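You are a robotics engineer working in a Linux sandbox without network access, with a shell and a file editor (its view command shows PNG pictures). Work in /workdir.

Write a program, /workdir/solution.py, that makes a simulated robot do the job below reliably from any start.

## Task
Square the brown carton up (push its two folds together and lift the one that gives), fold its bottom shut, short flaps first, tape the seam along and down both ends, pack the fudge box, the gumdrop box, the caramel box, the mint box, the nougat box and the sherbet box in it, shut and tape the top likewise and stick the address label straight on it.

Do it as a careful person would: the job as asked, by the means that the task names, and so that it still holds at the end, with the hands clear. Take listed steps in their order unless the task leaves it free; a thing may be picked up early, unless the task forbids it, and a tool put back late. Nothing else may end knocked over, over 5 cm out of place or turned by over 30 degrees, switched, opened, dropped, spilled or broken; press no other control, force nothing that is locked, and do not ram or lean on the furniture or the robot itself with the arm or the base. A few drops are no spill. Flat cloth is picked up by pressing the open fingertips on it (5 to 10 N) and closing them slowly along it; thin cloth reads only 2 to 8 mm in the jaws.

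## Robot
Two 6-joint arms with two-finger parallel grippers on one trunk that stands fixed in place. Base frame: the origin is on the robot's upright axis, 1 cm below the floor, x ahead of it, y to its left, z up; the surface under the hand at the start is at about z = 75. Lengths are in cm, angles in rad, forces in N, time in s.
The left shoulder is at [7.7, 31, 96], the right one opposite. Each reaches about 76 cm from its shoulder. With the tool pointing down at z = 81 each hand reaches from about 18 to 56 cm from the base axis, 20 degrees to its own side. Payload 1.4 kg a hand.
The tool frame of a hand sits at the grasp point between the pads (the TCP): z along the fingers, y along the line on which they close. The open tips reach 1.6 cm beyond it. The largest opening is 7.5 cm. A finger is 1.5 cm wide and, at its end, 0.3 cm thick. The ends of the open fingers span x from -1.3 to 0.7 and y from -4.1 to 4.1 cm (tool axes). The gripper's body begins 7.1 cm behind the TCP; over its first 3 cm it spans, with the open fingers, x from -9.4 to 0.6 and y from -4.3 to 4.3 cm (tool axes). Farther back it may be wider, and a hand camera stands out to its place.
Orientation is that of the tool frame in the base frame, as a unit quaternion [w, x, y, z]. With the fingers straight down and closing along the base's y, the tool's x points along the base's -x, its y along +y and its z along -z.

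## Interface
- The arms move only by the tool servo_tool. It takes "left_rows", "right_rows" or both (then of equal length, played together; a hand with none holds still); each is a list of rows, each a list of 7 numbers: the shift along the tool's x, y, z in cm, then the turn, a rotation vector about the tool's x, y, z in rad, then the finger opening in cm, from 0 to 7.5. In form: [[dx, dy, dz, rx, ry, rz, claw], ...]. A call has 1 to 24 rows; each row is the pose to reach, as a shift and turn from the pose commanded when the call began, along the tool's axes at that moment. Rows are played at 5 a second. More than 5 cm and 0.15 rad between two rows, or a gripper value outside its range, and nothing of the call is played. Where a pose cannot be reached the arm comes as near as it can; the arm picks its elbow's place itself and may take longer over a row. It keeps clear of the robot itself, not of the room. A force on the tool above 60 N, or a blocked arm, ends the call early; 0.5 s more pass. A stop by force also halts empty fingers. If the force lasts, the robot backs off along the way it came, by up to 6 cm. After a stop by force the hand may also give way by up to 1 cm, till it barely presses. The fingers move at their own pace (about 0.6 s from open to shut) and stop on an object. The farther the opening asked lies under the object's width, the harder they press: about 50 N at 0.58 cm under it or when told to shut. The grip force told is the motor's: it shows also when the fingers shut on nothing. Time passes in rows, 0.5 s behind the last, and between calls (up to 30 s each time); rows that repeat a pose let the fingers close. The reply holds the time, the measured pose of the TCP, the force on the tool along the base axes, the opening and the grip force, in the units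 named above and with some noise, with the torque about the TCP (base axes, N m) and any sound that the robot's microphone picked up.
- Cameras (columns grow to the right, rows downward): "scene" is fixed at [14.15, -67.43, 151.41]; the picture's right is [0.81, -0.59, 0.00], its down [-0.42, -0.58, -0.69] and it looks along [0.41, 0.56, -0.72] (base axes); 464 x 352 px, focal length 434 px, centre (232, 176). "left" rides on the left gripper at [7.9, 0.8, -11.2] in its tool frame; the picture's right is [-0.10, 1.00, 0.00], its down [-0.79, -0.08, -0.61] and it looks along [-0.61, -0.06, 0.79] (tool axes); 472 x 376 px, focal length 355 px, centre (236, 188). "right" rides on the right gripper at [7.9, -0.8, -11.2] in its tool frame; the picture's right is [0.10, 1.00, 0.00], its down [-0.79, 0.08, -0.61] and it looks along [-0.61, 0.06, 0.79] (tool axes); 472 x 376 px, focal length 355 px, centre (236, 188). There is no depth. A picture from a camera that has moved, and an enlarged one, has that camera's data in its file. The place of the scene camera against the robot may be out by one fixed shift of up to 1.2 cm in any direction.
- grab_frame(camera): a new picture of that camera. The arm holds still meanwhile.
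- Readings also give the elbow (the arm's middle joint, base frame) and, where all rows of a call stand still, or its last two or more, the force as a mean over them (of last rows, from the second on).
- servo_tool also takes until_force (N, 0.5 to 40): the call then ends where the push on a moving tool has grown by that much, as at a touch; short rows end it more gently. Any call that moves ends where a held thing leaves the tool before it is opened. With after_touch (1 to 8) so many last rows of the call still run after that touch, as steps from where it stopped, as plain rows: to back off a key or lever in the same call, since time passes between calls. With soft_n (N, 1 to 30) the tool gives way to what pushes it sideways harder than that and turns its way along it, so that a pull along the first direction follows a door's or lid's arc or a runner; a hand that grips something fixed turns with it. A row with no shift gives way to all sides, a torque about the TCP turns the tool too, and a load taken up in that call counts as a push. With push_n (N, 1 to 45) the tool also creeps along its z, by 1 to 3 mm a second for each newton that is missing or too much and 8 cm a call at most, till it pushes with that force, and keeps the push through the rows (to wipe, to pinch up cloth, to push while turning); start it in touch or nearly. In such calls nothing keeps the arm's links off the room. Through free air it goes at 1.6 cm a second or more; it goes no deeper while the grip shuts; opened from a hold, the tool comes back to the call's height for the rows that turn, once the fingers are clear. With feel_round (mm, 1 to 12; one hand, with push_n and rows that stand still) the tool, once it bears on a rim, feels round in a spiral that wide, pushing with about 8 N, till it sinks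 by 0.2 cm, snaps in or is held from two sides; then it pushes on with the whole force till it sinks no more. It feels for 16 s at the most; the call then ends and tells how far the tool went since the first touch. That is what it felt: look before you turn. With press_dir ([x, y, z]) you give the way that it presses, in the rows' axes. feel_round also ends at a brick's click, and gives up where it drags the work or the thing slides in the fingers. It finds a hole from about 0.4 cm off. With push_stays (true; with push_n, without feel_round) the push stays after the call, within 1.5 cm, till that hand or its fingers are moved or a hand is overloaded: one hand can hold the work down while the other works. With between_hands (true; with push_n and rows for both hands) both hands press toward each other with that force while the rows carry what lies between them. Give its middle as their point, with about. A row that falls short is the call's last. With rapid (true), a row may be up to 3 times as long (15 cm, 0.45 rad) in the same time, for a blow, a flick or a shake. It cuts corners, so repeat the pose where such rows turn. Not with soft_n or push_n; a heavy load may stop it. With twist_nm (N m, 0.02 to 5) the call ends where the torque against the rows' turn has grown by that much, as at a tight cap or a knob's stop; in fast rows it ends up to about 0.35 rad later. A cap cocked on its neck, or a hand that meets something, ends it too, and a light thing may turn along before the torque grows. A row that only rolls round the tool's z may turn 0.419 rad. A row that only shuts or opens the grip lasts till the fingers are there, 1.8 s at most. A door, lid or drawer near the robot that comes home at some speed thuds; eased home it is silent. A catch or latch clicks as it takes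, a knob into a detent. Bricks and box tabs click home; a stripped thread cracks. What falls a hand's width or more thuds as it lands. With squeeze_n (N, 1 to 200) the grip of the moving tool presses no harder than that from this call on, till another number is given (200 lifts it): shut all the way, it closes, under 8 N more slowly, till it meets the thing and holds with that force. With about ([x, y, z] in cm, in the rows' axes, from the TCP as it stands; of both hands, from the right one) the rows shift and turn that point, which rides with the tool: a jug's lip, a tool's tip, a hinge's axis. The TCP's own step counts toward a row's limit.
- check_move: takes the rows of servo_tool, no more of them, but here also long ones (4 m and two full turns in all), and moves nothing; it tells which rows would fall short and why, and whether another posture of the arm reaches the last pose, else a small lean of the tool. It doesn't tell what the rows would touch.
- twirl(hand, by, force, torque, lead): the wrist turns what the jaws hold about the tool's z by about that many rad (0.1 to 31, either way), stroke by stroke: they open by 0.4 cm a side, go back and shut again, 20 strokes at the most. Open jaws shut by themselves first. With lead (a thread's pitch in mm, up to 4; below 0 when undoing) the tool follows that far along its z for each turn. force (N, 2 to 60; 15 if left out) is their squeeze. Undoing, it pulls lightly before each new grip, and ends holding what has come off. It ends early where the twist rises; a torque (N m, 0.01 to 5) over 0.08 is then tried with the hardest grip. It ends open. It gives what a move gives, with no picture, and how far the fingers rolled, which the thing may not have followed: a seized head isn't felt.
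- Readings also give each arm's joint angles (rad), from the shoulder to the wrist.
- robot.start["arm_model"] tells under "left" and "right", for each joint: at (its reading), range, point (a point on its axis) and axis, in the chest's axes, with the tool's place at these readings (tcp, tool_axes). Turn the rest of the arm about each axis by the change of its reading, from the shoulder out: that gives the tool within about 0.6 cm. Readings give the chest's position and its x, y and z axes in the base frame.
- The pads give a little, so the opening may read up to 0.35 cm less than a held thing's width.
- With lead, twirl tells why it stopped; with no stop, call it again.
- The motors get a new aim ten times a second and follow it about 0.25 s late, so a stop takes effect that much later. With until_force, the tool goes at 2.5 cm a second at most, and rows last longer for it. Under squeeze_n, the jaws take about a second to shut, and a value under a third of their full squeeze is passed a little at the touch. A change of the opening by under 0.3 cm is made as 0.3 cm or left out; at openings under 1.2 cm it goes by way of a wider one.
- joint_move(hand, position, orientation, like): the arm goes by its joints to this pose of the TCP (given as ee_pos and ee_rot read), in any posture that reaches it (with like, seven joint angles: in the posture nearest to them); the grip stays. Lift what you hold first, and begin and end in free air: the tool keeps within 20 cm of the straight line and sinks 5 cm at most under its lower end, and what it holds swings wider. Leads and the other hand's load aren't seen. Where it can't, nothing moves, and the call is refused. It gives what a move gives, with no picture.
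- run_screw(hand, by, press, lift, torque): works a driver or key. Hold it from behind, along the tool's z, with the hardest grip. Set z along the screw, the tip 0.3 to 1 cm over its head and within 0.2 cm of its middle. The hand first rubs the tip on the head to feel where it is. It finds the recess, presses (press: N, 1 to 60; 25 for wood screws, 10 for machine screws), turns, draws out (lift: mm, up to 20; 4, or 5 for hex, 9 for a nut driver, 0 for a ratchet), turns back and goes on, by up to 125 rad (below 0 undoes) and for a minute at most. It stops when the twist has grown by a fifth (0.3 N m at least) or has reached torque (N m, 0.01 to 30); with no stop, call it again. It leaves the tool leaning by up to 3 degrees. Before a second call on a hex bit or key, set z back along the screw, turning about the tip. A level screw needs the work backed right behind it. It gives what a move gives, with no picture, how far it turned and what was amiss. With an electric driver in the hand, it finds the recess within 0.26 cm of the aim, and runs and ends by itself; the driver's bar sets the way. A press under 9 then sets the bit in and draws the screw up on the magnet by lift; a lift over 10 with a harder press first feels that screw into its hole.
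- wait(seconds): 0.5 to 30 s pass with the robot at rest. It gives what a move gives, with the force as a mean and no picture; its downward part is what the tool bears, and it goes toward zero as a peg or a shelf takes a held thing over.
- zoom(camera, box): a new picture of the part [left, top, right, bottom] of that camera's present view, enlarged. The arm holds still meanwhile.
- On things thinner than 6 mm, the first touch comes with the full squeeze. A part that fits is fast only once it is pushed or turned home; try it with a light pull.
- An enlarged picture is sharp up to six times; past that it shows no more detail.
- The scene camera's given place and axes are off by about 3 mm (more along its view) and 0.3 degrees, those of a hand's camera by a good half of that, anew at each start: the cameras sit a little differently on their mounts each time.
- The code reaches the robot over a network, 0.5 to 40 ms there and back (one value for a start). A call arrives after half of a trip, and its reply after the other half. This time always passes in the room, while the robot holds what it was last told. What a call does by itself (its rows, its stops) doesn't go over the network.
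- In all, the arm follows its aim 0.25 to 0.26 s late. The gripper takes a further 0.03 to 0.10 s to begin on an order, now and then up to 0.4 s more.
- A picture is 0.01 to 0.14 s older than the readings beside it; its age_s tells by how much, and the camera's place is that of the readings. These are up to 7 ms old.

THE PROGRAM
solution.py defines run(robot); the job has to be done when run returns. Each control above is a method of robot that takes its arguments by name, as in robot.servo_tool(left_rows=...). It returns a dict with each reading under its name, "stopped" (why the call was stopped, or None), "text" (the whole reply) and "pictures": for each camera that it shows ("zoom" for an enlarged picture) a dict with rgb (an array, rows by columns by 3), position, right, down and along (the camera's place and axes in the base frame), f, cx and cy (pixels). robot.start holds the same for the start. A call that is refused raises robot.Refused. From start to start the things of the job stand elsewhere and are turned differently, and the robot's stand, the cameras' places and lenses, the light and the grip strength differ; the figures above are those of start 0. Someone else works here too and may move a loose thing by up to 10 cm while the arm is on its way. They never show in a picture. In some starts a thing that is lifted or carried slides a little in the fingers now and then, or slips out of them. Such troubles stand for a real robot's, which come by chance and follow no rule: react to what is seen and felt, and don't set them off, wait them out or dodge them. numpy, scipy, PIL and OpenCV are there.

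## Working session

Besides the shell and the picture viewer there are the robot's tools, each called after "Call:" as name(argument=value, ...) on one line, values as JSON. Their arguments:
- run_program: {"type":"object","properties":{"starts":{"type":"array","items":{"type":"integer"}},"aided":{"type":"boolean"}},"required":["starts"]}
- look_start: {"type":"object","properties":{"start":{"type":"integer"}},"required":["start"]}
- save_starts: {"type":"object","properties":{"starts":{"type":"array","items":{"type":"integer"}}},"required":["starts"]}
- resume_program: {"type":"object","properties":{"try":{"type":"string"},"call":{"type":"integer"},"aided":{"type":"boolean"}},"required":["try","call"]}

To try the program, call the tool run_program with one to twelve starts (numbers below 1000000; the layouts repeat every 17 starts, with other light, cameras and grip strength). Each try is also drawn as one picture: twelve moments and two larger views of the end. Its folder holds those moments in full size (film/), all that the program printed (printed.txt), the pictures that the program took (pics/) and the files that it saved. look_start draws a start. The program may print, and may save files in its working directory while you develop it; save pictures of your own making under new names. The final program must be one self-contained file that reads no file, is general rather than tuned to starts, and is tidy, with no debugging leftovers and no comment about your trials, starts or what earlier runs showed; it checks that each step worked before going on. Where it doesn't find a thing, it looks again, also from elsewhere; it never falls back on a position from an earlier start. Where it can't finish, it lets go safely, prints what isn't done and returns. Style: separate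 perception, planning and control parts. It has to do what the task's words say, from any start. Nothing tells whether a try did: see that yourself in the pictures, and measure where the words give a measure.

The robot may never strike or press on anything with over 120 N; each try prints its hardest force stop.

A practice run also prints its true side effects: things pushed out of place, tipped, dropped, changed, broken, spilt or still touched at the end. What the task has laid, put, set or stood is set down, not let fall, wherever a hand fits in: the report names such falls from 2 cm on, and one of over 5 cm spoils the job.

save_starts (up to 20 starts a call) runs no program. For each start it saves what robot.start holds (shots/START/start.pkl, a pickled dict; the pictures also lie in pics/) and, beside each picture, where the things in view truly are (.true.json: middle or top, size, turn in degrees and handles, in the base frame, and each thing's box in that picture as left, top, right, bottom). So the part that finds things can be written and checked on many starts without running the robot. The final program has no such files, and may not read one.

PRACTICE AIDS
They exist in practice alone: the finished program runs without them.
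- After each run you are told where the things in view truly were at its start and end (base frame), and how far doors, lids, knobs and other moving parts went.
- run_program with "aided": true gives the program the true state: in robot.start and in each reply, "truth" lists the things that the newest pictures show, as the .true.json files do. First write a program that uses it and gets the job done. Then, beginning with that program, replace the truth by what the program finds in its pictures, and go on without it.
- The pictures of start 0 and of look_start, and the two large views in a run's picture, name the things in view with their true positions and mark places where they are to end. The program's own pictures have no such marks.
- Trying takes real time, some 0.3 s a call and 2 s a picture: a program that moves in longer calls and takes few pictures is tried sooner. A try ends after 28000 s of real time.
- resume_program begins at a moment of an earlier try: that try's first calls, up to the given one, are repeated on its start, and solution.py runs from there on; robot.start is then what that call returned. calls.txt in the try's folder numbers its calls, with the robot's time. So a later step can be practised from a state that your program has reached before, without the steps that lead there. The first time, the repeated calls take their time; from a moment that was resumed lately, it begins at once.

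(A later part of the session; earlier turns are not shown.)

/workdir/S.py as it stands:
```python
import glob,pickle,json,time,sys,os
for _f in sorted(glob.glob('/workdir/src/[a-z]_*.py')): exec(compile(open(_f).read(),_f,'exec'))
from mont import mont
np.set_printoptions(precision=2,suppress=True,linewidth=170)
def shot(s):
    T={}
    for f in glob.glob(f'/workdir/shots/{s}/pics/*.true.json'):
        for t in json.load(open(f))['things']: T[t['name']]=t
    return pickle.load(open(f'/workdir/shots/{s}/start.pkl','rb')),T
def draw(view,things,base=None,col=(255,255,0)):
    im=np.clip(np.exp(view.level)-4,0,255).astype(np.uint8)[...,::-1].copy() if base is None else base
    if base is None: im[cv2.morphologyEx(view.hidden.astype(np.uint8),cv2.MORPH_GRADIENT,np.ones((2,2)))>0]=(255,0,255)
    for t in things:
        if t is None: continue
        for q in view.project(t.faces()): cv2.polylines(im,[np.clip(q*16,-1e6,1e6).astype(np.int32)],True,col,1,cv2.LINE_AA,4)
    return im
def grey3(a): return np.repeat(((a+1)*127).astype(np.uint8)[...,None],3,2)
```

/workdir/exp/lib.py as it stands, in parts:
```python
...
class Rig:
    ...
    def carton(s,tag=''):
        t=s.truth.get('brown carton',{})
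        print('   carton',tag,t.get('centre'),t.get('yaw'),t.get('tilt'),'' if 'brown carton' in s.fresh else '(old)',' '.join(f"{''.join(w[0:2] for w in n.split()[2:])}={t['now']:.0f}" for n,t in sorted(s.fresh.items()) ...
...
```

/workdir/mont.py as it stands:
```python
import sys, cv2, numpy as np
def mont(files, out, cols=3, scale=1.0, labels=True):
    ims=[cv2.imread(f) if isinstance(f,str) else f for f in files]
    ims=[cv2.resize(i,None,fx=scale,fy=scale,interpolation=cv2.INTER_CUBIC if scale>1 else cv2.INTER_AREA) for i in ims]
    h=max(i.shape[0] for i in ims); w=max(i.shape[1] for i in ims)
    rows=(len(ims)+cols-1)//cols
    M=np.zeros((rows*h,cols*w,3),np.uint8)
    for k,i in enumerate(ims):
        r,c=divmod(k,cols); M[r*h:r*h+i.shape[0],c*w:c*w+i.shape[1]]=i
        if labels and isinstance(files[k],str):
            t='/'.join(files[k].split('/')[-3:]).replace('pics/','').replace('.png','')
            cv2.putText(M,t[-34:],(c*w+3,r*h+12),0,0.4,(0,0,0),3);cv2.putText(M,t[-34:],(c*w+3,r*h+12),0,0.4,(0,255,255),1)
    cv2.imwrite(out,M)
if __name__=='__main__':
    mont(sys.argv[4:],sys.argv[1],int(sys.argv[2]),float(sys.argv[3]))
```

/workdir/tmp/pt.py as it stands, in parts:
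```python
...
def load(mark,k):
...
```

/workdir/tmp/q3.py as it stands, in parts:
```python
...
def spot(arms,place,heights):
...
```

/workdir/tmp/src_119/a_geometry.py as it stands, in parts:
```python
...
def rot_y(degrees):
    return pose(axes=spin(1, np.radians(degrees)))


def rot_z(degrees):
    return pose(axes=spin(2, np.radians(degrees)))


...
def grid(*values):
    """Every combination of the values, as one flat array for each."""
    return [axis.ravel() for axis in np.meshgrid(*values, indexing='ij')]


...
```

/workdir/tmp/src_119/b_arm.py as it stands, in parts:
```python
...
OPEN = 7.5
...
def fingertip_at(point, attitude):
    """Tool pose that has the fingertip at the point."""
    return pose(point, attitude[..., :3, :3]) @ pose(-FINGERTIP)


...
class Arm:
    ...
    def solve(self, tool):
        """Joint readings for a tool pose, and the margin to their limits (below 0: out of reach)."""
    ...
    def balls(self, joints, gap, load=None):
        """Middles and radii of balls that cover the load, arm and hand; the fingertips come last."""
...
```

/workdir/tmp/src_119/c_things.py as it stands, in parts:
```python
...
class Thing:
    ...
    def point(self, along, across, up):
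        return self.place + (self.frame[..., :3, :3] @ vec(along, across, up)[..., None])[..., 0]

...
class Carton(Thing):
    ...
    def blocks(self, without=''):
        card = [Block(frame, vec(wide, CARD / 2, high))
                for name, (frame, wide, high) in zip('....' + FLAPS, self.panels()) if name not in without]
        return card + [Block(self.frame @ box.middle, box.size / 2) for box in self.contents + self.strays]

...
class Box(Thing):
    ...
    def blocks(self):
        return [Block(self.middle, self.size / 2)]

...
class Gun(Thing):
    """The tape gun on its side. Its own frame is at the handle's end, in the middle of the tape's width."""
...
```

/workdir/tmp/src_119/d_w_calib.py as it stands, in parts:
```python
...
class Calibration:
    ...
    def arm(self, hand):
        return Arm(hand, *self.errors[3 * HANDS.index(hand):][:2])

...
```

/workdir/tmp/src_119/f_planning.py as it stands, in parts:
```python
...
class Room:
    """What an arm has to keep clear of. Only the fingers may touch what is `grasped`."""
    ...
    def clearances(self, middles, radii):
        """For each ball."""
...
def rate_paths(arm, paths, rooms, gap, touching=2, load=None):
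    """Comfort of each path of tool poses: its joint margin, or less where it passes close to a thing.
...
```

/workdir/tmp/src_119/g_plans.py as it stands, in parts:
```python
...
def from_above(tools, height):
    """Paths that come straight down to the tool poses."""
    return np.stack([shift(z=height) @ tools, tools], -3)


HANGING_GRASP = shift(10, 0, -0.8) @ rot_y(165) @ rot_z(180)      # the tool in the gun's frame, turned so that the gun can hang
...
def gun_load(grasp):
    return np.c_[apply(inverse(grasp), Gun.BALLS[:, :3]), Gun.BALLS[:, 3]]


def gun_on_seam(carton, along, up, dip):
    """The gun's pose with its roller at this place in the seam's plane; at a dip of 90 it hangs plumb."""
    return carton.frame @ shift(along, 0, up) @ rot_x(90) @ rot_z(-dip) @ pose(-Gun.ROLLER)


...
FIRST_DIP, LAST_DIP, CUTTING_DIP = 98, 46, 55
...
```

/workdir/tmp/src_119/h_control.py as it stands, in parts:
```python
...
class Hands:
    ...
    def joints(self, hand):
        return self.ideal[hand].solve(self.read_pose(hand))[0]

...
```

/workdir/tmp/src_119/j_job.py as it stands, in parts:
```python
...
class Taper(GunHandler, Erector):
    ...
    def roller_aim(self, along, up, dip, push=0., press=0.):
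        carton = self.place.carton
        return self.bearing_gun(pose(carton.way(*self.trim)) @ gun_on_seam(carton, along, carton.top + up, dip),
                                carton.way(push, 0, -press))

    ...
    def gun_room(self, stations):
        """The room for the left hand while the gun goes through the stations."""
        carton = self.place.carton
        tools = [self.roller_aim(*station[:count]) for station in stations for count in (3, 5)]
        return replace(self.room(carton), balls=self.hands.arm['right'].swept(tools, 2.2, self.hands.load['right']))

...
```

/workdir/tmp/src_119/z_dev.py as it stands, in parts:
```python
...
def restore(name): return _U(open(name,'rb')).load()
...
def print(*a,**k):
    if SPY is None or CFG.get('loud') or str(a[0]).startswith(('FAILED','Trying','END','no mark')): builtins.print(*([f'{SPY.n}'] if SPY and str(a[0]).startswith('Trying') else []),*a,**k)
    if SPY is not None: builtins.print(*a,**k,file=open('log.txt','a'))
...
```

```bash
cd /workdir && export PYTHONPATH=$PYTHONPATH:.:tmp OMP_NUM_THREADS=1 OPENBLAS_NUM_THREADS=1 && cat > tmp/q2.py <<'E'
from S import *
import glob,S
for f in ['119_start196','118_start179','118_start186','118_start187','119_start171','119_start188','119_start195','118_start184','119_start190']:
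    J=restore(f'runs/{f}/mark6.pkl')[0]; J.trim=np.zeros(3); J.grasp=HANGING_GRASP; J.hands.load['right']=gun_load(J.grasp); J.place.gun=None
    for p in sorted(glob.glob(f'runs/{f}/look*.pkl'))[8:]:
        d=restore(p)
        if d['name']=='look_at_gun' and d['before'].carton.N>40: J.place.carton=d['before'].carton; break
    c=J.place.carton; r=Gun.ROLLER_RADIUS; room=J.gun_room([(c.end+r,r,FIRST_DIP),(2,r,FIRST_DIP)]); arm=J.hands.arm['left']
    out=[]
    for al in (-4.5,-6,-7.5,-9):
        pitch, skew, flip = grid(np.arange(0, 51, 5), [0, -10, 10, -20, 20], [0, 180])
        tools = fingertip_at(c.point(al+0*pitch, 0, c.top), c.frame @ rot_z(skew) @ rot_y(180 - pitch) @ rot_z(flip))
        cf=rate_paths(arm, from_above(tools, 7), room, OPEN); m=cf- 0.003 * np.abs(pitch - 25) - 0.004 * np.abs(skew); i=np.argmax(m)
        out.append(f'{al}: {cf[i]:.2f}/{m[i]:.2f} p{pitch[i]:.0f} s{skew[i]:.0f} f{flip[i]:.0f}')
    print(f[4:],f'({c.x:.0f},{c.y:.0f},{c.yaw:.0f}/{J.spot.yaw:.0f})',' | '.join(out))
E
python tmp/q2.py
```

```text
start196 (44,-12,-45/-41) -4.5: 0.35/0.32 p35 s0 f0 | -6: 0.35/0.33 p30 s0 f0 | -7.5: 0.35/0.33 p30 s0 f0 | -9: 0.35/0.35 p25 s0 f0
start179 (45,-10,-41/-42) -4.5: 0.35/0.32 p35 s0 f0 | -6: 0.35/0.32 p35 s0 f0 | -7.5: 0.35/0.33 p30 s0 f0 | -9: 0.35/0.35 p25 s0 f0
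start186 (43,-8,-41/-40) -4.5: 0.35/0.33 p30 s0 f0 | -6: 0.35/0.33 p30 s0 f0 | -7.5: 0.35/0.33 p30 s0 f0 | -9: 0.35/0.35 p25 s0 f0
start187 (46,-15,-48/-48) -4.5: 0.35/0.29 p45 s0 f0 | -6: 0.35/0.30 p40 s0 f0 | -7.5: 0.35/0.30 p40 s0 f0 | -9: 0.35/0.32 p35 s0 f0
start171 (45,-13,-44/-44) -4.5: 0.35/0.30 p40 s0 f0 | -6: 0.34/0.31 p35 s0 f0 | -7.5: 0.35/0.32 p35 s0 f0 | -9: 0.35/0.33 p30 s0 f0
start188 (45,-14,-48/-46) -4.5: 0.35/0.30 p40 s0 f0 | -6: 0.35/0.30 p40 s0 f0 | -7.5: 0.35/0.32 p35 s0 f0 | -9: 0.35/0.32 p35 s0 f0
start195 (42,-7,-36/-40) -4.5: 0.35/0.33 p30 s0 f0 | -6: 0.34/0.34 p25 s0 f0 | -7.5: 0.35/0.35 p25 s0 f0 | -9: 0.35/0.35 p25 s0 f0
start184 (45,-12,-43/-44) -4.5: 0.35/0.30 p40 s0 f0 | -6: 0.35/0.30 p40 s0 f0 | -7.5: 0.35/0.32 p35 s0 f0 | -9: 0.35/0.32 p35 s0 f0
start190 (42,-7,-39/-40) -4.5: 0.35/0.33 p30 s0 f0 | -6: 0.35/0.35 p25 s0 f0 | -7.5: 0.35/0.35 p25 s0 f0 | -9: 0.35/0.35 p25 s0 f0
```

```bash
cd /workdir && ls runs/119_start196/dbg* runs/119_start196/film; python3 mont.py tmp/m.png 3 1 runs/119_start196/dbg0889.png runs/119_start196/dbg0891.png runs/119_start196/dbg0914.png; sed -n 884,905p runs/119_start196/calls.txt | tr '\n' ';'
```

```text
runs/119_start196/dbg0600.png
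runs/119_start196/dbg0602.png
runs/119_start196/dbg0618.png
runs/119_start196/dbg0636.png
runs/119_start196/dbg0694.png
runs/119_start196/dbg0696.png
runs/119_start196/dbg0710.png
runs/119_start196/dbg0728.png
runs/119_start196/dbg0795.png
runs/119_start196/dbg0797.png
runs/119_start196/dbg0811.png
runs/119_start196/dbg0829.png
runs/119_start196/dbg0889.png
runs/119_start196/dbg0891.png
runs/119_start196/dbg0914.png

runs/119_start196/film:
00_0s.png
01_35s.png
02_93s.png
03_164s.png
04_237s.png
05_372s.png
06_514s.png
07_791s.png
08_926s.png
09_1083s.png
10_1336s.png
11_1542s.png
884 1502.3 s servo_tool;885 1506.6 s servo_tool;886 1511.2 s servo_tool;887 1511.2 s grab_frame;888 1511.3 s grab_frame;889 1511.3 s zoom;890 1512.9 s servo_tool;891 1512.9 s zoom;892 1515.3 s servo_tool;893 1516.0 s servo_tool;894 1519.8 s servo_tool;895 1520.9 s servo_tool;896 1522.3 s servo_tool;897 1523.5 s servo_tool;898 1525.5 s servo_tool;899 1527.7 s servo_tool;900 1528.4 s servo_tool;901 1529.3 s joint_move;902 1531.7 s servo_tool;903 1532.7 s servo_tool;904 1533.8 s servo_tool;905 1535.7 s servo_tool;
```

View /workdir/tmp/m.png

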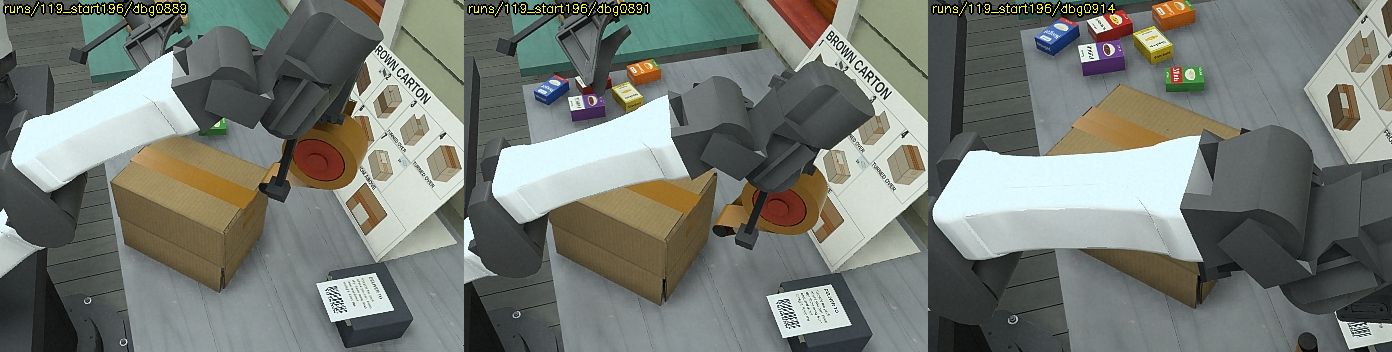

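```bash
cd /workdir && export PYTHONPATH=$PYTHONPATH:.:tmp OMP_NUM_THREADS=1 OPENBLAS_NUM_THREADS=1 && ./show Board gun_load Room plan_closing_spot slipped && cat > tmp/q3.py <<'E'
from S import *
import glob,S
J=restore('runs/119_start196/fail.pkl'); J.trim=np.zeros(3); G=J.dev['G']
print(J.place.board, J.place.carton.place, J.place.carton.yaw)
T=restore('runs/119_start196/mark6.pkl')[3]
for k,t in T.items():
    if not k.startswith('brown') and 'box' not in k: print(k,t)
arm=J.hands.arm['right']
for al,up in ((18,8),(18,1),(19.7,.9),(18,-5.7)):
    t=gun_on_seam(J.place.carton,al,J.place.carton.top+up,FIRST_DIP)@J.grasp
    q,m=arm.solve(t); b=arm.balls(q,2.2,gun_load(J.grasp))
    print(al,up,q.round(2),round(m,2),[ (type(x).__name__,Room(J.place.table,tuple(x.blocks())).clearances(*b).min().round(1),Room(J.place.table,tuple(x.blocks())).clearances(*b).argmin()) for x in (J.place.board,J.place.carton,J.place.label)], len(b[1]))
E
python tmp/q3.py
```

```text
# c_things.py
class Board(Thing):
    """The leaning board with the instructions. Its frame is on its front edge, x away from the robot."""

    def blocks(self):
        return [Block(self.frame @ rot_y(28) @ shift(10, 0, 15), vec(10, 26, 15)),
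                Block(self.frame @ shift(30, 0, 40), vec(10, 90, 40))]
# g_plans.py
def gun_load(grasp):
    return np.c_[apply(inverse(grasp), Gun.BALLS[:, :3]), Gun.BALLS[:, 3]]
# f_planning.py
class Room:
    """What an arm has to keep clear of. Only the fingers may touch what is `grasped`."""
    table: float
    blocks: tuple = ()
    grasped: tuple = ()
    balls: tuple = ()

    def plus(self, blocks=(), grasped=(), spare=0.):
        grown = tuple(Block(block.frame, block.half + spare) for block in blocks)
        return replace(self, blocks=self.blocks + grown, grasped=self.grasped + tuple(grasped))

    def clearances(self, middles, radii):
        """For each ball."""
        distance = np.minimum.reduce([middles[..., 2] - self.table, PEDESTAL.distance(middles) - 1.8, TRUNK.distance(middles)])
        for block in self.blocks:
            distance = np.minimum(distance, block.distance(middles))
        unfingered = np.s_[..., :-2 * len(FINGER_BALLS)]
        for block in self.grasped:
            distance[unfingered] = np.minimum(distance, block.distance(middles))[unfingered]
        return np.minimum(distance - radii, (self.apart(middles, radii) - 2.5) / 2 if self.balls else np.inf)

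    def apart(self, middles, radii):
        """For each ball, how far it is from the other arm."""
        return (cdist(middles.reshape(-1, 3), self.balls[0]) - self.balls[1]).min(-1).reshape(middles.shape[:-1]) - radii
# g_plans.py
def plan_closing_spot(arms, place, upright):
    """Where one end of the carton is folded shut and taped, within good reach of both hands."""
    spots, merit = rate_work_spots(arms, place, upright)
    return spots.moved_to(spots.frame[best_of(merit - 0.004 * np.hypot(spots.x - 42, spots.y + 7), 'tape the carton on the table')])
# g_plans.py
def slipped(grasp, slide, droop):
    """The grasp after the gun has slid along the fingers' width, and its roller has drooped so far about their pads."""
    pads = pose(place_of(grasp))
    return pads @ rot_y(np.degrees(droop / (Gun.ROLLER[0] - grasp[0, 3]))) @ inverse(pads) @ shift(-slide) @ grasp
Board(x=np.float64(79.6426455738503), y=np.float64(-9.761545119538786), table=np.float64(73.89262955588087), yaw=np.float64(3.9999999999999716), scale=1.0) [ 45.31 -11.03  73.89] -41.48943217496683
address label {'name': 'address label', 'centre': [70.2, -36.0, 81.0], 'size': [7.6, 11.4, 0.0], 'yaw': -91.0, 'tilt': 0, 'foot_top_z': [80.9, 81.0]}
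leaflet {'name': 'leaflet', 'centre': [89.2, -4.6, 86.7], 'size': [42.0, 19.3, 26.5], 'yaw': -87.0, 'tilt': 0, 'foot_top_z': [73.4, 100.0]}
napkin tray {'name': 'napkin tray', 'centre': [48.2, 89.1, 75.0], 'size': [21.6, 21.6, 3.2], 'yaw': -87.0, 'tilt': 0, 'foot_top_z': [73.4, 76.6]}
label feeder {'name': 'label feeder', 'centre': [72.8, -36.1, 77.2], 'size': [12.0, 11.8, 7.5], 'yaw': -91.0, 'tilt': 0, 'foot_top_z': [73.4, 80.9]}
red tape gun {'name': 'red tape gun', 'centre': [49.4, -56.5, 76.3], 'size': [30.7, 12.5, 5.8], 'yaw': 33.0, 'tilt': 0, 'foot_top_z': [73.4, 79.2], 'handles': [[42.5, -63.1, 76.3]]}
18 8 [-0.17  0.85  0.22  0.96 -0.96 -0.3 ] -0.18 [('Board', np.float64(8.9), np.int64(0)), ('Carton', np.float64(7.2), np.int64(19)), ('Label', np.float64(8.9), np.int64(0))] 42
18 1 [-0.17  0.65  0.85  0.53 -0.96 -0.3 ] 0.25 [('Board', np.float64(10.3), np.int64(0)), ('Carton', np.float64(4.7), np.int64(19)), ('Label', np.float64(10.3), np.int64(0))] 42
19.7 0.9 [-0.19  0.76  0.67  0.62 -0.97 -0.32] 0.13 [('Board', np.float64(9.6), np.int64(0)), ('Carton', np.float64(6.4), np.int64(19)), ('Label', np.float64(9.6), np.int64(0))] 42
18 -5.7 [-0.17  0.6   1.2   0.23 -0.96 -0.3 ] 0.58 [('Board', np.float64(10.6), np.int64(0)), ('Carton', np.float64(4.4), np.int64(19)), ('Label', np.float64(7.5), np.int64(19))] 42
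```

```bash
cd /workdir && export PYTHONPATH=$PYTHONPATH:.:tmp OMP_NUM_THREADS=1 OPENBLAS_NUM_THREADS=1 && cat src/b_arm.py && cat >> tmp/q3.py <<'E'
print(J.hands.reading['right_joint angles'],J.hands.reading['right_elbow'],J.hands.joints('right'))
print(J.hands.reading['left_joint angles'],J.hands.joints('left'))
for g in (HANGING_GRASP,J.grasp):
  J.grasp=g
  for al,up in ((18.3,8),(18.3,5),(18,1),(18,-5.7)): print(al,up,arm.solve(J.roller_aim(al,up,FIRST_DIP)))
E
python tmp/q3.py | tail -10
```

```text
# =============================================================================================
# Model of the arms
# =============================================================================================

HANDS = ('left', 'right')
OTHER = {'left': 'right', 'right': 'left'}
SIDE = {'left': -1, 'right': 1}
JOINT_RANGE = np.array([[-2.58, -1.535, 0.035, -1.535, -1.535, -2.059],
                        [2.58, 2.059, 3.054, 1.535, 1.535, 2.059]])
STIFFNESS = np.array([8000, 8000, 8000, 1000, 1000, 1000.])     # N cm per rad
FRICTION = np.radians([0.24, 0.1, 0.55, 0.45, 0.37, 0.36])      # how far a moving joint trails its aim
LOAD_FRICTION = np.radians([0, 0.015, 0, 0, 0, 0])              # and how much more for each cm of reach
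UPPER_ARM, FOREARM, WRIST_LINK, ELBOW_SET = 26.4, 25.22, 7.4, 0.24
WRIST_TO_TOOL = np.array([4.4, 0, 16.62])
FINGERTIP = np.array([-0.3, 0, 1.6])
OPEN = 7.5
GENTLE = 3          # a squeeze that carries a box of sweets and leaves no dent
ASIDE = {hand: np.array([-1.1 * SIDE[hand], -0.4, 1.8, 1.1, 0, 0]) for hand in HANDS}
REST = {hand: np.array([-2.05 * SIDE[hand], -0.5, 1.95, 1.1, 0, 0]) for hand in HANDS}
PEDESTAL = Block(shift(2, 0, 85), np.array([15.3, 50, 4]))
TRUNK = Block(shift(-5.5, 0, 135), np.array([4, 4, 45]))

# Balls (x, y, z, radius) in the tool frame that cover the hand and one shut finger.
HAND_BALLS = np.array([[-4.4, 0, -14.5, 3.3], [-4.4, 0, -11.5, 3.3], [-7, 2.6, -8.8, 2.6],
                       [-7, -2.6, -8.8, 2.6], [-1.8, 2.6, -8.8, 2.6], [-1.8, -2.6, -8.8, 2.6],
                       *([out, 0, -12.2, 1.4] for out in (0.5, 2, 3.5, 5, 6.5)), [8.3, 0, -11.7, 2.2]])
FINGER_BALLS = np.array([[-4.5, 1, -5.3, 2], [-1.7, 1, -4, 2], [-1, 0.8, -2, 1.5],
                         [-0.5, 0.5, -0.3, 1], [-0.3, 0.3, 1, 0.7]])
LINK_RADIUS = 3.8


def joint_margin(joints):
    return np.minimum(joints - JOINT_RANGE[0], JOINT_RANGE[1] - joints).min(-1)


def fingertip_at(point, attitude):
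    """Tool pose that has the fingertip at the point."""
    return pose(point, attitude[..., :3, :3]) @ pose(-FINGERTIP)


def tip_grip(attitude, way):
    """Above 0 if a fingertip that presses this way touches with its rubber end."""
    edge, side, end = np.moveaxis(unit(way) @ attitude[..., :3, :3], -1, 0)
    return np.where(end > 0, 1 - np.hypot(edge / np.where(edge > 0, 0.64, 0.45), side / 0.9), -1)


def tip_glide(attitude, way):
    """Above 0 if it touches with its smooth outside, or its smooth edge on the camera's side."""
    edge, side, end = np.moveaxis(unit(way) @ attitude[..., :3, :3], -1, 0)
    return np.minimum(np.maximum(edge - 0.78, np.abs(side) - 0.92), end - 0.22)


def tip_lead(attitude, way):
    """Above 0 if it does not trail so much that the finger's flank would ride up on the thing."""
    return attitude[..., :3, 2] @ unit(way) + 0.15


def hand_camera(hand):
    """The camera's pose in the tool frame."""
    along, right = unit([-0.61, 0.06 * SIDE[hand], 0.79]), unit([0.1 * SIDE[hand], 1, 0])
    right = unit(right - along * (along @ right))
    return pose([7.9, -0.8 * SIDE[hand], -11.2], np.c_[right, np.cross(along, right), along])


class Arm:
    """Kinematics of one arm, given the errors of its mount and of its joint readings."""

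    def __init__(self, hand, mount_error=np.zeros(6), joint_error=np.zeros(6)):
        self.base = shift(6, -30 * SIDE[hand], 96) @ twist(mount_error)
        self.joint_error = np.radians(joint_error)

    def chain(self, joints):
        """Tool pose, and the points shoulder, elbow, wrist, hand root and wrist motor."""
        q = np.moveaxis(joints + self.joint_error, -1, 0)
        swing = self.base[:3, :3] @ spin(2, q[0])
        shoulder = place_of(self.base) + 2 * swing[..., 0]
        elbow = shoulder + UPPER_ARM * (swing @ spin(1, q[1]))[..., 2]
        wrist = elbow + FOREARM * (swing @ spin(1, q[1] + q[2] - ELBOW_SET))[..., 2]
        link = swing @ spin(1, q[1] + q[2] + q[3])
        root = wrist + WRIST_LINK * link[..., 2]
        axes = link @ spin(0, q[4]) @ spin(2, q[5])
        return pose(root + axes @ WRIST_TO_TOOL, axes), (shoulder, elbow, wrist, root, root - 6.5 * link[..., 0])

    def tool(self, joints):
        return self.chain(joints)[0]

    def solve(self, tool):
        """Joint readings for a tool pose, and the margin to their limits (below 0: out of reach)."""
        local = inverse(self.base) @ tool
        root = apply(local, -WRIST_TO_TOOL)
        swing = np.arctan2(root[..., 1], root[..., 0])
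        axes = spin(2, -swing) @ local[..., :3, :3]
        pitch = np.arctan2(axes[..., 0, 2], axes[..., 2, 2]) % (2 * np.pi)
        out = norm(root[..., :2]) - 2 - WRIST_LINK * np.sin(pitch)
        up = root[..., 2] - WRIST_LINK * np.cos(pitch)
        span = np.hypot(out, up)
        bend = np.arccos(np.clip((span ** 2 - UPPER_ARM ** 2 - FOREARM ** 2) / (2 * UPPER_ARM * FOREARM), -1, 1))
        lean = np.arctan2(out, up) - np.arctan2(FOREARM * np.sin(bend), UPPER_ARM + FOREARM * np.cos(bend))
        joints = np.stack([swing, lean, bend + ELBOW_SET, pitch - lean - bend - ELBOW_SET,
                           -np.arcsin(np.clip(axes[..., 1, 2], -1, 1)),
                           np.arctan2(axes[..., 1, 0], axes[..., 1, 1])], -1) - self.joint_error
        return joints, np.minimum(joint_margin(joints), (UPPER_ARM + FOREARM - span) / 10)

    def casing(self, joints):
        """Points on parts that come near nothing but may hide things: the arm's foot, and the crook of its forearm."""
        shoulder, elbow, wrist, *_ = self.chain(joints)[1]
        outward = unit(np.cross(wrist - elbow, np.cross(elbow - shoulder, wrist - elbow)))
        return np.vstack([place_of(self.base) + np.outer([-5, 0, 5], UP),
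                          elbow + np.outer([0.05, 0.25, 0.45], wrist - elbow) + np.outer([5.5, 4.5, 3.3], outward)])

    def balls(self, joints, gap, load=None):
        """Middles and radii of balls that cover the load, arm and hand; the fingertips come last."""
        tool, (shoulder, elbow, wrist, root, motor) = self.chain(joints)
        parts = np.linspace(0.2, 1, 5)
        links = np.stack([shoulder + part * (elbow - shoulder) for part in parts[1:]]
                         + [elbow + part * (wrist - elbow) for part in parts] + [root, motor], -2)
        finger = FINGER_BALLS + [0, gap / 2, 0, 0]
        fingers = np.stack([finger, finger * [1, -1, 1, 1]], 1).reshape(-1, 4)
        local = np.vstack(([] if load is None else [load]) + [HAND_BALLS, fingers])
        return (np.concatenate([links, apply(tool, local[:, :3])], -2),
                np.r_[np.full(links.shape[-2] - 2, LINK_RADIUS), 3.4, 3.4, local[:, 3]])

    def swept(self, tools, gap=0., load=None):
        """The balls of all these tool poses together."""
        middles, radii = self.balls(self.solve(np.reshape(tools, (-1, 4, 4)))[0], gap, load)
        return middles.reshape(-1, 3), np.tile(radii, len(middles))

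    def straining(self, tool, *forces):
        """The joint angles to aim at so that the soft arm, stopped at `tool`, exerts each (force, tool point)."""
        joints = self.solve(tool)[0]
        changes = (self.tool(joints[..., None, :] + 1e-5 * np.eye(6)) - self.tool(joints)[..., None, :, :]) / 1e-5
        return joints + sum(apply(changes, point) @ force for force, point in forces) / STIFFNESS

    def exerting(self, tool, *forces):
        return self.tool(self.straining(tool, *forces))

    def leading(self, tools, sense):
        """Aims that lead the poses by what the joints trail. `sense` tells which way each last moved; gives that anew."""
        joints, senses = self.solve(tools)[0], [sense]
        for change in np.diff(joints, axis=0):
            senses.append(np.clip(senses[-1] + change / 0.007, -1, 1))
        reach = norm(place_of(tools - self.base)[:, :2])
        ahead = joints + senses * (FRICTION + np.outer(reach, LOAD_FRICTION))
        return self.tool(np.clip(ahead, *JOINT_RANGE)), senses[-1]

[-0.429, 0.984, 0.0, 0.187, 1.175, 0.857, 0.227] [27.82, -40.01, 110.6] [-0.43  0.92  0.32  1.11 -0.71  0.23]
[1.141, -0.143, 0.0, 1.593, 1.234, 1.96, -0.131] [-1.14 -0.14  1.59  1.23 -0.39  0.13]
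18.3 8 (array([-0.17,  0.81,  0.24,  0.87, -0.99, -0.29]), np.float64(0.0001876786922728968))
18.3 5 (array([-0.17,  0.8 ,  0.35,  0.77, -0.99, -0.29]), np.float64(0.009764139165176999))
18 1 (array([-0.17,  0.61,  0.86,  0.45, -0.99, -0.28]), np.float64(0.25702860190780824))
18 -5.7 (array([-0.17,  0.57,  1.19,  0.15, -0.99, -0.28]), np.float64(0.5487217461629161))
18.3 8 (array([-0.17,  0.81,  0.24,  0.89, -0.99, -0.3 ]), np.float64(0.00018630654907170197))
18.3 5 (array([-0.17,  0.85,  0.24,  0.84, -0.99, -0.3 ]), np.float64(0.0001946814737493696))
18 1 (array([-0.17,  0.62,  0.83,  0.48, -0.98, -0.3 ]), np.float64(0.23744759650706798))
18 -5.7 (array([-0.17,  0.57,  1.18,  0.18, -0.98, -0.3 ]), np.float64(0.5514881147243438))
```

```bash
cd /workdir && tail -32 src/j_job.py; cat build; grep -n "class Trouble" -A6 src/*.py; ./show plan_drag plan_tow plan_box_nudge plan_nudge rate_hands
```

```text
    def steps(self):
        return [('look over the table', self.survey),
                ('lay the tape gun ready', self.ready_gun),
                ('make room for the carton', self.gather_boxes),
                ('square the carton up', self.square_up),
                ('stand it bottom up', self.stand_bottom_up),
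                ('fold the short bottom flaps', self.fold_short_bottom_flaps),
                ('fold the long bottom flaps', self.fold_long_bottom_flaps),
                ('tape the bottom', self.tape),
                ('lay the carton on its side', self.lay_on_side),
                ('stand it on its bottom', self.stand_on_bottom),
                ('spread the top flaps', self.spread_flaps),
                *((f'pack the {name} box', lambda name=name: self.pack(name)) for name in BOXES),
                ('fold the short top flaps', self.fold_short_top_flaps),
                ('fold the long top flaps', self.fold_long_top_flaps),
                ('tape the top', self.tape),
                ('stick the label on', self.label),
                ('put the tape gun back', self.return_gun),
                ('take the hands clear', self.clear_hands)]


def run(robot):
    job = Job(robot)
    steps = job.steps()
    for index, (_, step) in enumerate(steps):
        try:
            step()
        except Trouble as trouble:
            job.let_go()
            print(f'Stopped, as {trouble}. Not done: ' + '; '.join(what for what, _ in steps[index:]))
            return
    print('The carton is packed, taped and labelled.')
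#!/bin/bash
# ./build [final | extra files]
cd /workdir
if [ "$1" = final ]; then cat src/[a-y]_*.py > solution.py; else cat src/[a-z]_*.py "$@" > solution.py; fi
echo "$@" > tmp/extras; python3 -m py_compile solution.py
src/a_geometry.py:145:class Trouble(Exception):
src/a_geometry.py-146-    """A step did not turn out as it should."""
src/a_geometry.py-147-
src/a_geometry.py-148-
src/a_geometry.py-149-class NoWay(Trouble):
src/a_geometry.py-150-    """A step could not be planned."""
src/a_geometry.py-151-
# g_plans.py
def plan_drag(arms, box, place):
    """A fingertip on a box's top draws it to a handier place: the hand, the box afterwards, and the fingertip's poses.

    The first pose is above the box, and so is the last.
    """
    room = room_of(place, box)
    for way in sliding_ways(arms, box, place):
        tops = [pose(stage.point(0, 0, box.size[2])) for stage in way]
        frames, rooms = [shift(z=4) @ tops[0], *tops, shift(z=4) @ tops[-1]], [room.plus(stage.blocks()) for stage in (box, *way, way[-1])]
        for hand in HANDS:
            with contextlib.suppress(NoWay):
                return hand, way[-1], plan_touch(arms[hand], frames, rooms, -UP)
    raise NoWay('there is no way to draw the box nearer')
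# g_plans.py
def plan_tow(arms, box, place):
    """The same for fingers that catch a box by its end, too askew to lift it."""
    (length, width, _), room = box.size, room_of(place, box)
    along, pitch, flip, skew = grid(np.linspace(-1, 1, 11) * (length / 2 - 0.6), np.arange(-78, 79, 6), [0, 180], np.arange(-42, 43, 6))
    grasps, finger_edges = box_grasps(box, along, pitch, flip, 0, skew), vec(*grid([-1.3, 0.7], [-OPEN / 2, OPEN / 2], np.arange(1.6, -5, -0.8)))
    slack = np.minimum(length / 2 + 0.3 - np.abs(along) - width / 2 * np.abs(sin(skew)) / cos(skew),
                       2 * distance_to([box], apply(box.frame @ grasps, finger_edges)).min(1) - 0.8)
    grasps, merits = grasps[slack > 0], 0.3 * np.minimum(slack[slack > 0], 1.5)
    for hand in HANDS:
        comfort = merits + rate_paths(arms[hand], from_above(box.frame @ grasps, 4), room.plus(grasped=box.blocks()), OPEN, 0)
        usable = np.isfinite(comfort)
        for way in sliding_ways(arms, box, place) if usable.any() else ():
            frames = [stage.frame for stage in way]
            paths = np.array([shift(z=4) @ frames[0], *frames, shift(z=4) @ frames[-1]]) @ grasps[usable, None]
            with contextlib.suppress(NoWay):
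                return hand, way[-1], paths[best_of(comfort[usable] + rate_paths(arms[hand], paths, room, OPEN, 0), 'tow the box')]
    raise NoWay('there is no way to tow the box nearer')
# g_plans.py
def plan_box_nudge(arms, box, place):
    room, shoulder = room_of(place, box), place_of(arms['left'].base)
    return plan_nudge(arms, box, place, (3, 5, 7.5),
                      lambda goal: max(rate_hands(arms, goal, place, room).values()) - 0.02 * awkwardness(goal, shoulder))
# g_plans.py
def plan_nudge(arms, thing, place, lengths, merit):
    """The push that leaves a thing with the most merit: the hand, the thing afterwards, and the poses of the fingertip.

    The first pose is above the thing, and so is the last.
    """
    room, others, options = room_of(place, thing), place.things(thing), []
    inside = lambda stage: place.inside_edges(apply(stage.frame, stage.footing[0]))
    space = min(0.8, distance_to(others, thing.ground()).min() - 0.1)
    for spot, far in itertools.product(thing.push_spots(), lengths):
        way = [thing.pushed(spot, part * far) for part in np.linspace(0, 1, 4)]
        if distance_to(others, np.vstack([stage.ground() for stage in way])).min() > space and inside(way[-1]) > min(4, inside(thing)):
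            options.append((merit(way[-1]), spot, way))
    for _, spot, way in sorted(options, key=lambda option: -option[0]):
        stages = [thing, thing, *way, way[-1]]
        frames = np.array([stage.frame for stage in stages]) @ spot @ shift([-1.5, -1.5, 0, 0, 0, 0, -1.5], 0, [4.5, 0, 0, 0, 0, 0, 4.5])
        for hand in HANDS:
            with contextlib.suppress(NoWay):
                return hand, way[-1], plan_touch(arms[hand], frames, [room.plus(stage.blocks()) for stage in stages], 0.5 * X, tip_lead)
    raise NoWay(f'there is no way to push the {type(thing).__name__.lower()} within reach')
# g_plans.py
def rate_hands(arms, box, place, room):
    """How easily each hand takes the box. The right one can only pass it on, by way of the flat carton's top."""
    relay = place.carton.lying and box.table < place.table + CARD
    return {hand: rate_picks(arms[hand], box, room, False)[1].max(initial=-1) - 0.25 * (hand == 'right') for hand in HANDS[:1 + relay]}
```

```bash
cd /workdir && ./show sliding_ways awkwardness plan_transfer rate_picks box_grasps packing_place; grep -n "gumdrop" runs/119_start194/log.txt | head; grep -n "def look_at_box" -B32 -A26 src/i_eyes.py
```

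```text
# g_plans.py
def sliding_ways(arms, box, place):
    """Free, straight ways over the table that bring a box to a handier place, the best first; each is a list of stages."""
    shoulder, limits = place_of(arms['left'].base), np.outer(box.size[:2], (-0.5, 0.5))
    heading, far = grid(np.arange(0, 360, 10), np.arange(3, 28, 3))
    stages = [replace(box, x=box.x + part * far * cos(heading), y=box.y + part * far * sin(heading)) for part in np.linspace(0, 1, 9)]
    first, *spaces = (distance_to(place.things(box), stage.patch(*limits)).min(1) for stage in stages)
    gain = awkwardness(box, shoulder) - awkwardness(stages[-1], shoulder)
    usable = np.flatnonzero((np.min(spaces, 0) > np.minimum(first, 1.2)) & (gain > 2))
    for index in usable[np.argsort(-(gain + 2 * np.minimum(spaces[-1], 3))[usable])]:
        yield [box.moved_to(stage.frame[index]) for stage in stages[::2]]
# g_plans.py
def awkwardness(box, shoulder):
    """A box is easiest to grip at mid reach, away from the robot's pedestal, and if it points at the shoulder."""
    away = [box.x - shoulder[0], box.y - shoulder[1]]
    far, askew = np.hypot(*away), np.abs(wrap(box.yaw - bearing(away), 180))
    return np.abs(far - 40) + 2 * np.maximum(0, far - 70) + np.maximum(0, 32 - box.x) + 0.1 * askew
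# g_plans.py
def plan_transfer(arm, box, goals, merits, room, goal_room, release, neat):
    """The index of the best goal frame, and the poses at which to take the box and to set it down there."""
    grasps, comfort = rate_picks(arm, box, room, neat)
    puts = goals[:, None] @ grasps
    ease = rate_paths(arm, from_above(puts.reshape(-1, 4, 4), 5), goal_room, release, 0).reshape(puts.shape[:2])
    goal, grasp = np.unravel_index(best_of(ease + merits[:, None] + comfort, 'move the box'), ease.shape)
    return goal, box.frame @ grasps[grasp], puts[goal, grasp]
# g_plans.py
def rate_picks(arm, box, room, neat):
    """The grasps that can be had, as tool poses in the box's frame, and the comfort of each."""
    along, pitch, flip = grid(np.linspace(-1, 1, 7) * (box.size[0] / 2 - 1.7), np.arange(-78, 79, 6), [0, 180])
    roll, skew = grid([0], [0, -6, 6]) if neat else grid([0, -9, 9, -18, 18], [0, -7, 7, -14, 14, -21, 21])
    grasps = box_grasps(box, along[:, None], pitch[:, None], flip[:, None], roll, skew)
    fits = ((np.abs(along)[:, None] + box.size[1] / 2 * np.abs(sin(skew)) < box.size[0] / 2 - 1.6)
            & (box.size[1] + np.abs(sin(skew)) + 1.2 < OPEN * cos(skew) * cos(roll))
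            & (OPEN * np.abs(sin(roll)) + 1.1 < box.size[2]))
    comfort = np.full(fits.shape, -np.inf)
    comfort[fits] = rate_paths(arm, from_above(box.frame @ grasps[fits], 5), room.plus(grasped=box.blocks()), OPEN, 0)
    comfort -= 0.022 * np.abs(roll) + 0.001 * skew ** 2
    usable = np.flatnonzero(np.isfinite(comfort).any(1))
    return grasps[usable, comfort[usable].argmax(1)], (comfort.max(1) - 0.03 * along ** 2 - 0.001 * np.abs(pitch))[usable]
# g_plans.py
def box_grasps(box, along, pitch, flip, roll=0, skew=0):
    """Tool poses in the box's frame, with the fingertips just over the table and the pads about `along` the box."""
    up = max(0.2, box.size[2] - 3.2) + 0.9 * np.abs(sin(pitch)) + 4 * np.abs(sin(roll))
    tip = shift(along, 0, up) @ rot_z(flip + skew) @ shift(-1.2 * sin(pitch)) @ rot_x(roll) @ rot_y(180 + pitch)
    return tip @ pose(-FINGERTIP)
# g_plans.py
def packing_place(carton, box):
    """The next box as it is to lie, in the carton's frame.

    The right end takes two stacks of two, and the two lowest boxes go before them. The left end stays
    empty, so that its flap can be pushed far in. Where a box has fallen in, the next is laid on it.
    """
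    count, (length, width, _) = len(carton.contents), box.size
    side = (1, -1, -1, 1, 1, -1)[count]
    right_end = carton.length / 2 - 0.5
    if count in (1, 3):
        right_end -= carton.contents[0].size[0] + (1.5 if side > 0 else 0.9)
    packed = replace(box, x=right_end - length / 2, y=side * (width / 2 + 0.6), table=2 * CARD, yaw=0)
    if count >= 4:
        under = carton.contents[1 - side]
        packed = replace(packed, x=packed.x - 0.4, y=max(packed.y, under.y, key=abs), table=under.top)
    tops = [stray.top for stray in carton.strays if distance_to([stray], packed.ground()).min() < 0.5]
    return replace(packed, table=max([packed.table, *tops]))
243:   782 gumdrop (23.5,27.2,70) [8.1 5.2 2.9] (array([-0.6,  0.1, -0. ]), 0, [5.2, 8.1, 2.9])
244:   787 gumdrop (23.4,27.2,70) [8.2 5.2 2.9] (array([-0.6,  0. , -0. ]), 0, [5.2, 8.1, 2.9])
269:   874 gumdrop (49.6,29.8,169) [8.5 3.  5.4] (array([ 11. , -64.7,  75.2]), 81, [5.2, 8.1, 2.9])
274:Trying again: the fingers do not meet the gumdrop box
289:FAILED pack the gumdrop box 999 Trouble('the box is not to be seen') look_for:2286 < look_at_box:2306 < g:3516 < g:3550 < pack_box:3174
159-                    return carton
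160-        raise Trouble('the carton is not as it should be')
161-
162-    def lose(self, guess):
163-        """Note that where a thing has fallen is only a guess; gives that guess."""
164-        self.fallen.append(guess)
165-        return guess
166-
167-    def look_for(self, thing, find, hands, height):
168-        """Find a thing again from two sides. If it is not where it was, search farther afield, with idle arms out of the way."""
169-        middle, views = thing.faces().reshape(-1, 3).mean(0), []
170-        for reach, distances in ((4, (18, 30)), (13, (28, 45)), (26, (38, 58)))[thing in self.fallen:]:
171-            for hand in HANDS:
172-                if reach > 10 and hand not in hands and not self.hands.busy(hand):
173-                    self.hands.travel(hand, REST[hand], room_of(self.place))
174-            for hand in hands:
175-                views += self.glance(hand, middle, np.add(distances, height), views, steepness=30)
176-            found = find(reach, [view.beside(self.place.carton) for view in views + [self.close_up(middle, 20 + height + 2 * reach)]])
177-            if found:
178-                return found
179-        raise Trouble(f'the {type(thing).__name__.lower()} is not to be seen')
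180-
181-    def look_into_carton(self, name):
182-        """The named box, if it lies in the open carton."""
183-        carton, views = self.place.carton, []
184-        for _ in range(3):
185-            views += self.glance('left', carton.place, (32, 46), views, steepness=62)
186-        expected = self.place.boxes[name].set_at(carton.frame @ shift(z=2 * CARD))
187-        packed = [box.set_at(carton.frame @ box.frame) for box in carton.contents]
188-        found = find_box(name, expected, 11, [view.beside(carton) for view in views], packed, fallen=True)
189-        return found if found and carton.holds(found) else None
190-
191:    def look_at_box(self, name):
192-        """If it is not found, it will next be looked for on another part of the table."""
193-        place, box = self.place, self.place.boxes[name]
194-        if box.table > place.table + 1.5:
195-            box = self.lose(replace(box, table=place.table))
196-        fallen, others = box in self.fallen, place.things(place.boxes[name])
197-        inside = fallen and place.carton.other_end_shut and norm(box.place - place.carton.place) < 18 and self.look_into_carton(name)
198-        try:
199-            place.boxes[name] = inside or self.look_for(box, lambda reach, views: find_box(name, box, reach, views, others, fallen),
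200-                                                        HANDS if box.y < 5 else ('left', 'left'), 0)
201-        except Trouble:
202-            place.boxes[name] = self.lose(replace(box, x=50, y=next(self.table_parts)))
203-            raise
204-        return place.boxes[name]
205-
206-    def check_boxes(self):
207-        """Look over the boxes on the table, and find again those that do not show where they were."""
208-        boxes = self.place.boxes
209-        middle = np.mean([box.place for box in boxes.values()], 0)
210-        views = self.glance('left', middle, (38, 55), steepness=55) + [self.close_up(middle, 55)]
211-        for name, box in list(boxes.items()):
212-            seen = [agreement(box, Sighting(view, like_box(view, name, box.place))) for view in views]
213-            matches = [match for match, visible in seen if visible > 0.5]
214-            if box in self.fallen or max(matches, default=1) < 0.6:
215-                with contextlib.suppress(Trouble):
216-                    self.look_at_box(name)
217-
```

```bash
cd /workdir; cat tmp/gs.py
```

```text
import glob,re,collections,numpy as np
E=[]
for r in sorted(glob.glob('runs/1[01][0-9]_*/log.txt')):
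    if int(r[5:8])<108: continue
    L=open(r).read().split('\n'); name=None
    for i,l in enumerate(L):
        m=re.match(r'\s+\d+ (fudge|gumdrop|caramel|mint|nougat|sherbet) \(.*?\) \[.*?\] ?(.*)',l)
        if m:
            name=m[1]; w=re.findall(r'\[([\d., ]+)\]\)$',l); w=sorted(map(float,w[0].split(',')))[1] if w else np.nan
        m=re.match(r'\s+(\d+) gripped (.*)',l)
        if m:
            g=eval(m[2]); gap,f=min(g); n=int(m[1]); out='ok'; fs=[]
            for k in L[i+1:i+12]:
                if re.search(r'gripped|see\(|\) \[',k): break
                x=re.findall(r'g([\d.]+)/(\d+)',k)
                if x: fs.append(x[0][0]+'/'+x[0][1])
                x=re.match(r'\s+\[(\d+)\] stopped in row (\d+).*left the tool',k)
                if x and out=='ok': out=f'slip+{int(x[1])-n}r{x[2]}'
                if 'DEV DROP' in k and out=='ok': out='dev'
            E.append((r[5:17],n,name,w,gap,f,out,fs))
print(len(E),np.histogram([e[5] for e in E],[0,2,3,3.5,4,4.5,5,6,7,9,12,60]))
for k in 'fudge gumdrop caramel mint nougat sherbet'.split():
    e=[x for x in E if x[2]==k]; print(k,len(e),collections.Counter(x[6][:6] for x in e))
for lo,hi in ((0,3.5),(3.5,4),(4,4.5),(4.5,5.2),(5.2,60)):
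    e=[x for x in E if lo<=x[5]<hi]; print(lo,hi,len(e),collections.Counter(x[6][:6] for x in e))
for lo,hi in ((-9,-0.15),(-0.15,-0.05),(-0.05,0.03),(0.03,0.1),(0.1,9)):
    e=[x for x in E if lo<=x[4]-x[3]<hi]; print('skew',lo,hi,len(e),collections.Counter(x[6][:6] for x in e),'hi',sum(max([int(y.split('/')[1]) for y in x[7][:3]]+[x[5]])>8 for x in e))
for x in E:
    if x[6] not in('ok','dev') and int(x[0][:3])>=113: print(*x[:7],*x[7][:2])
```

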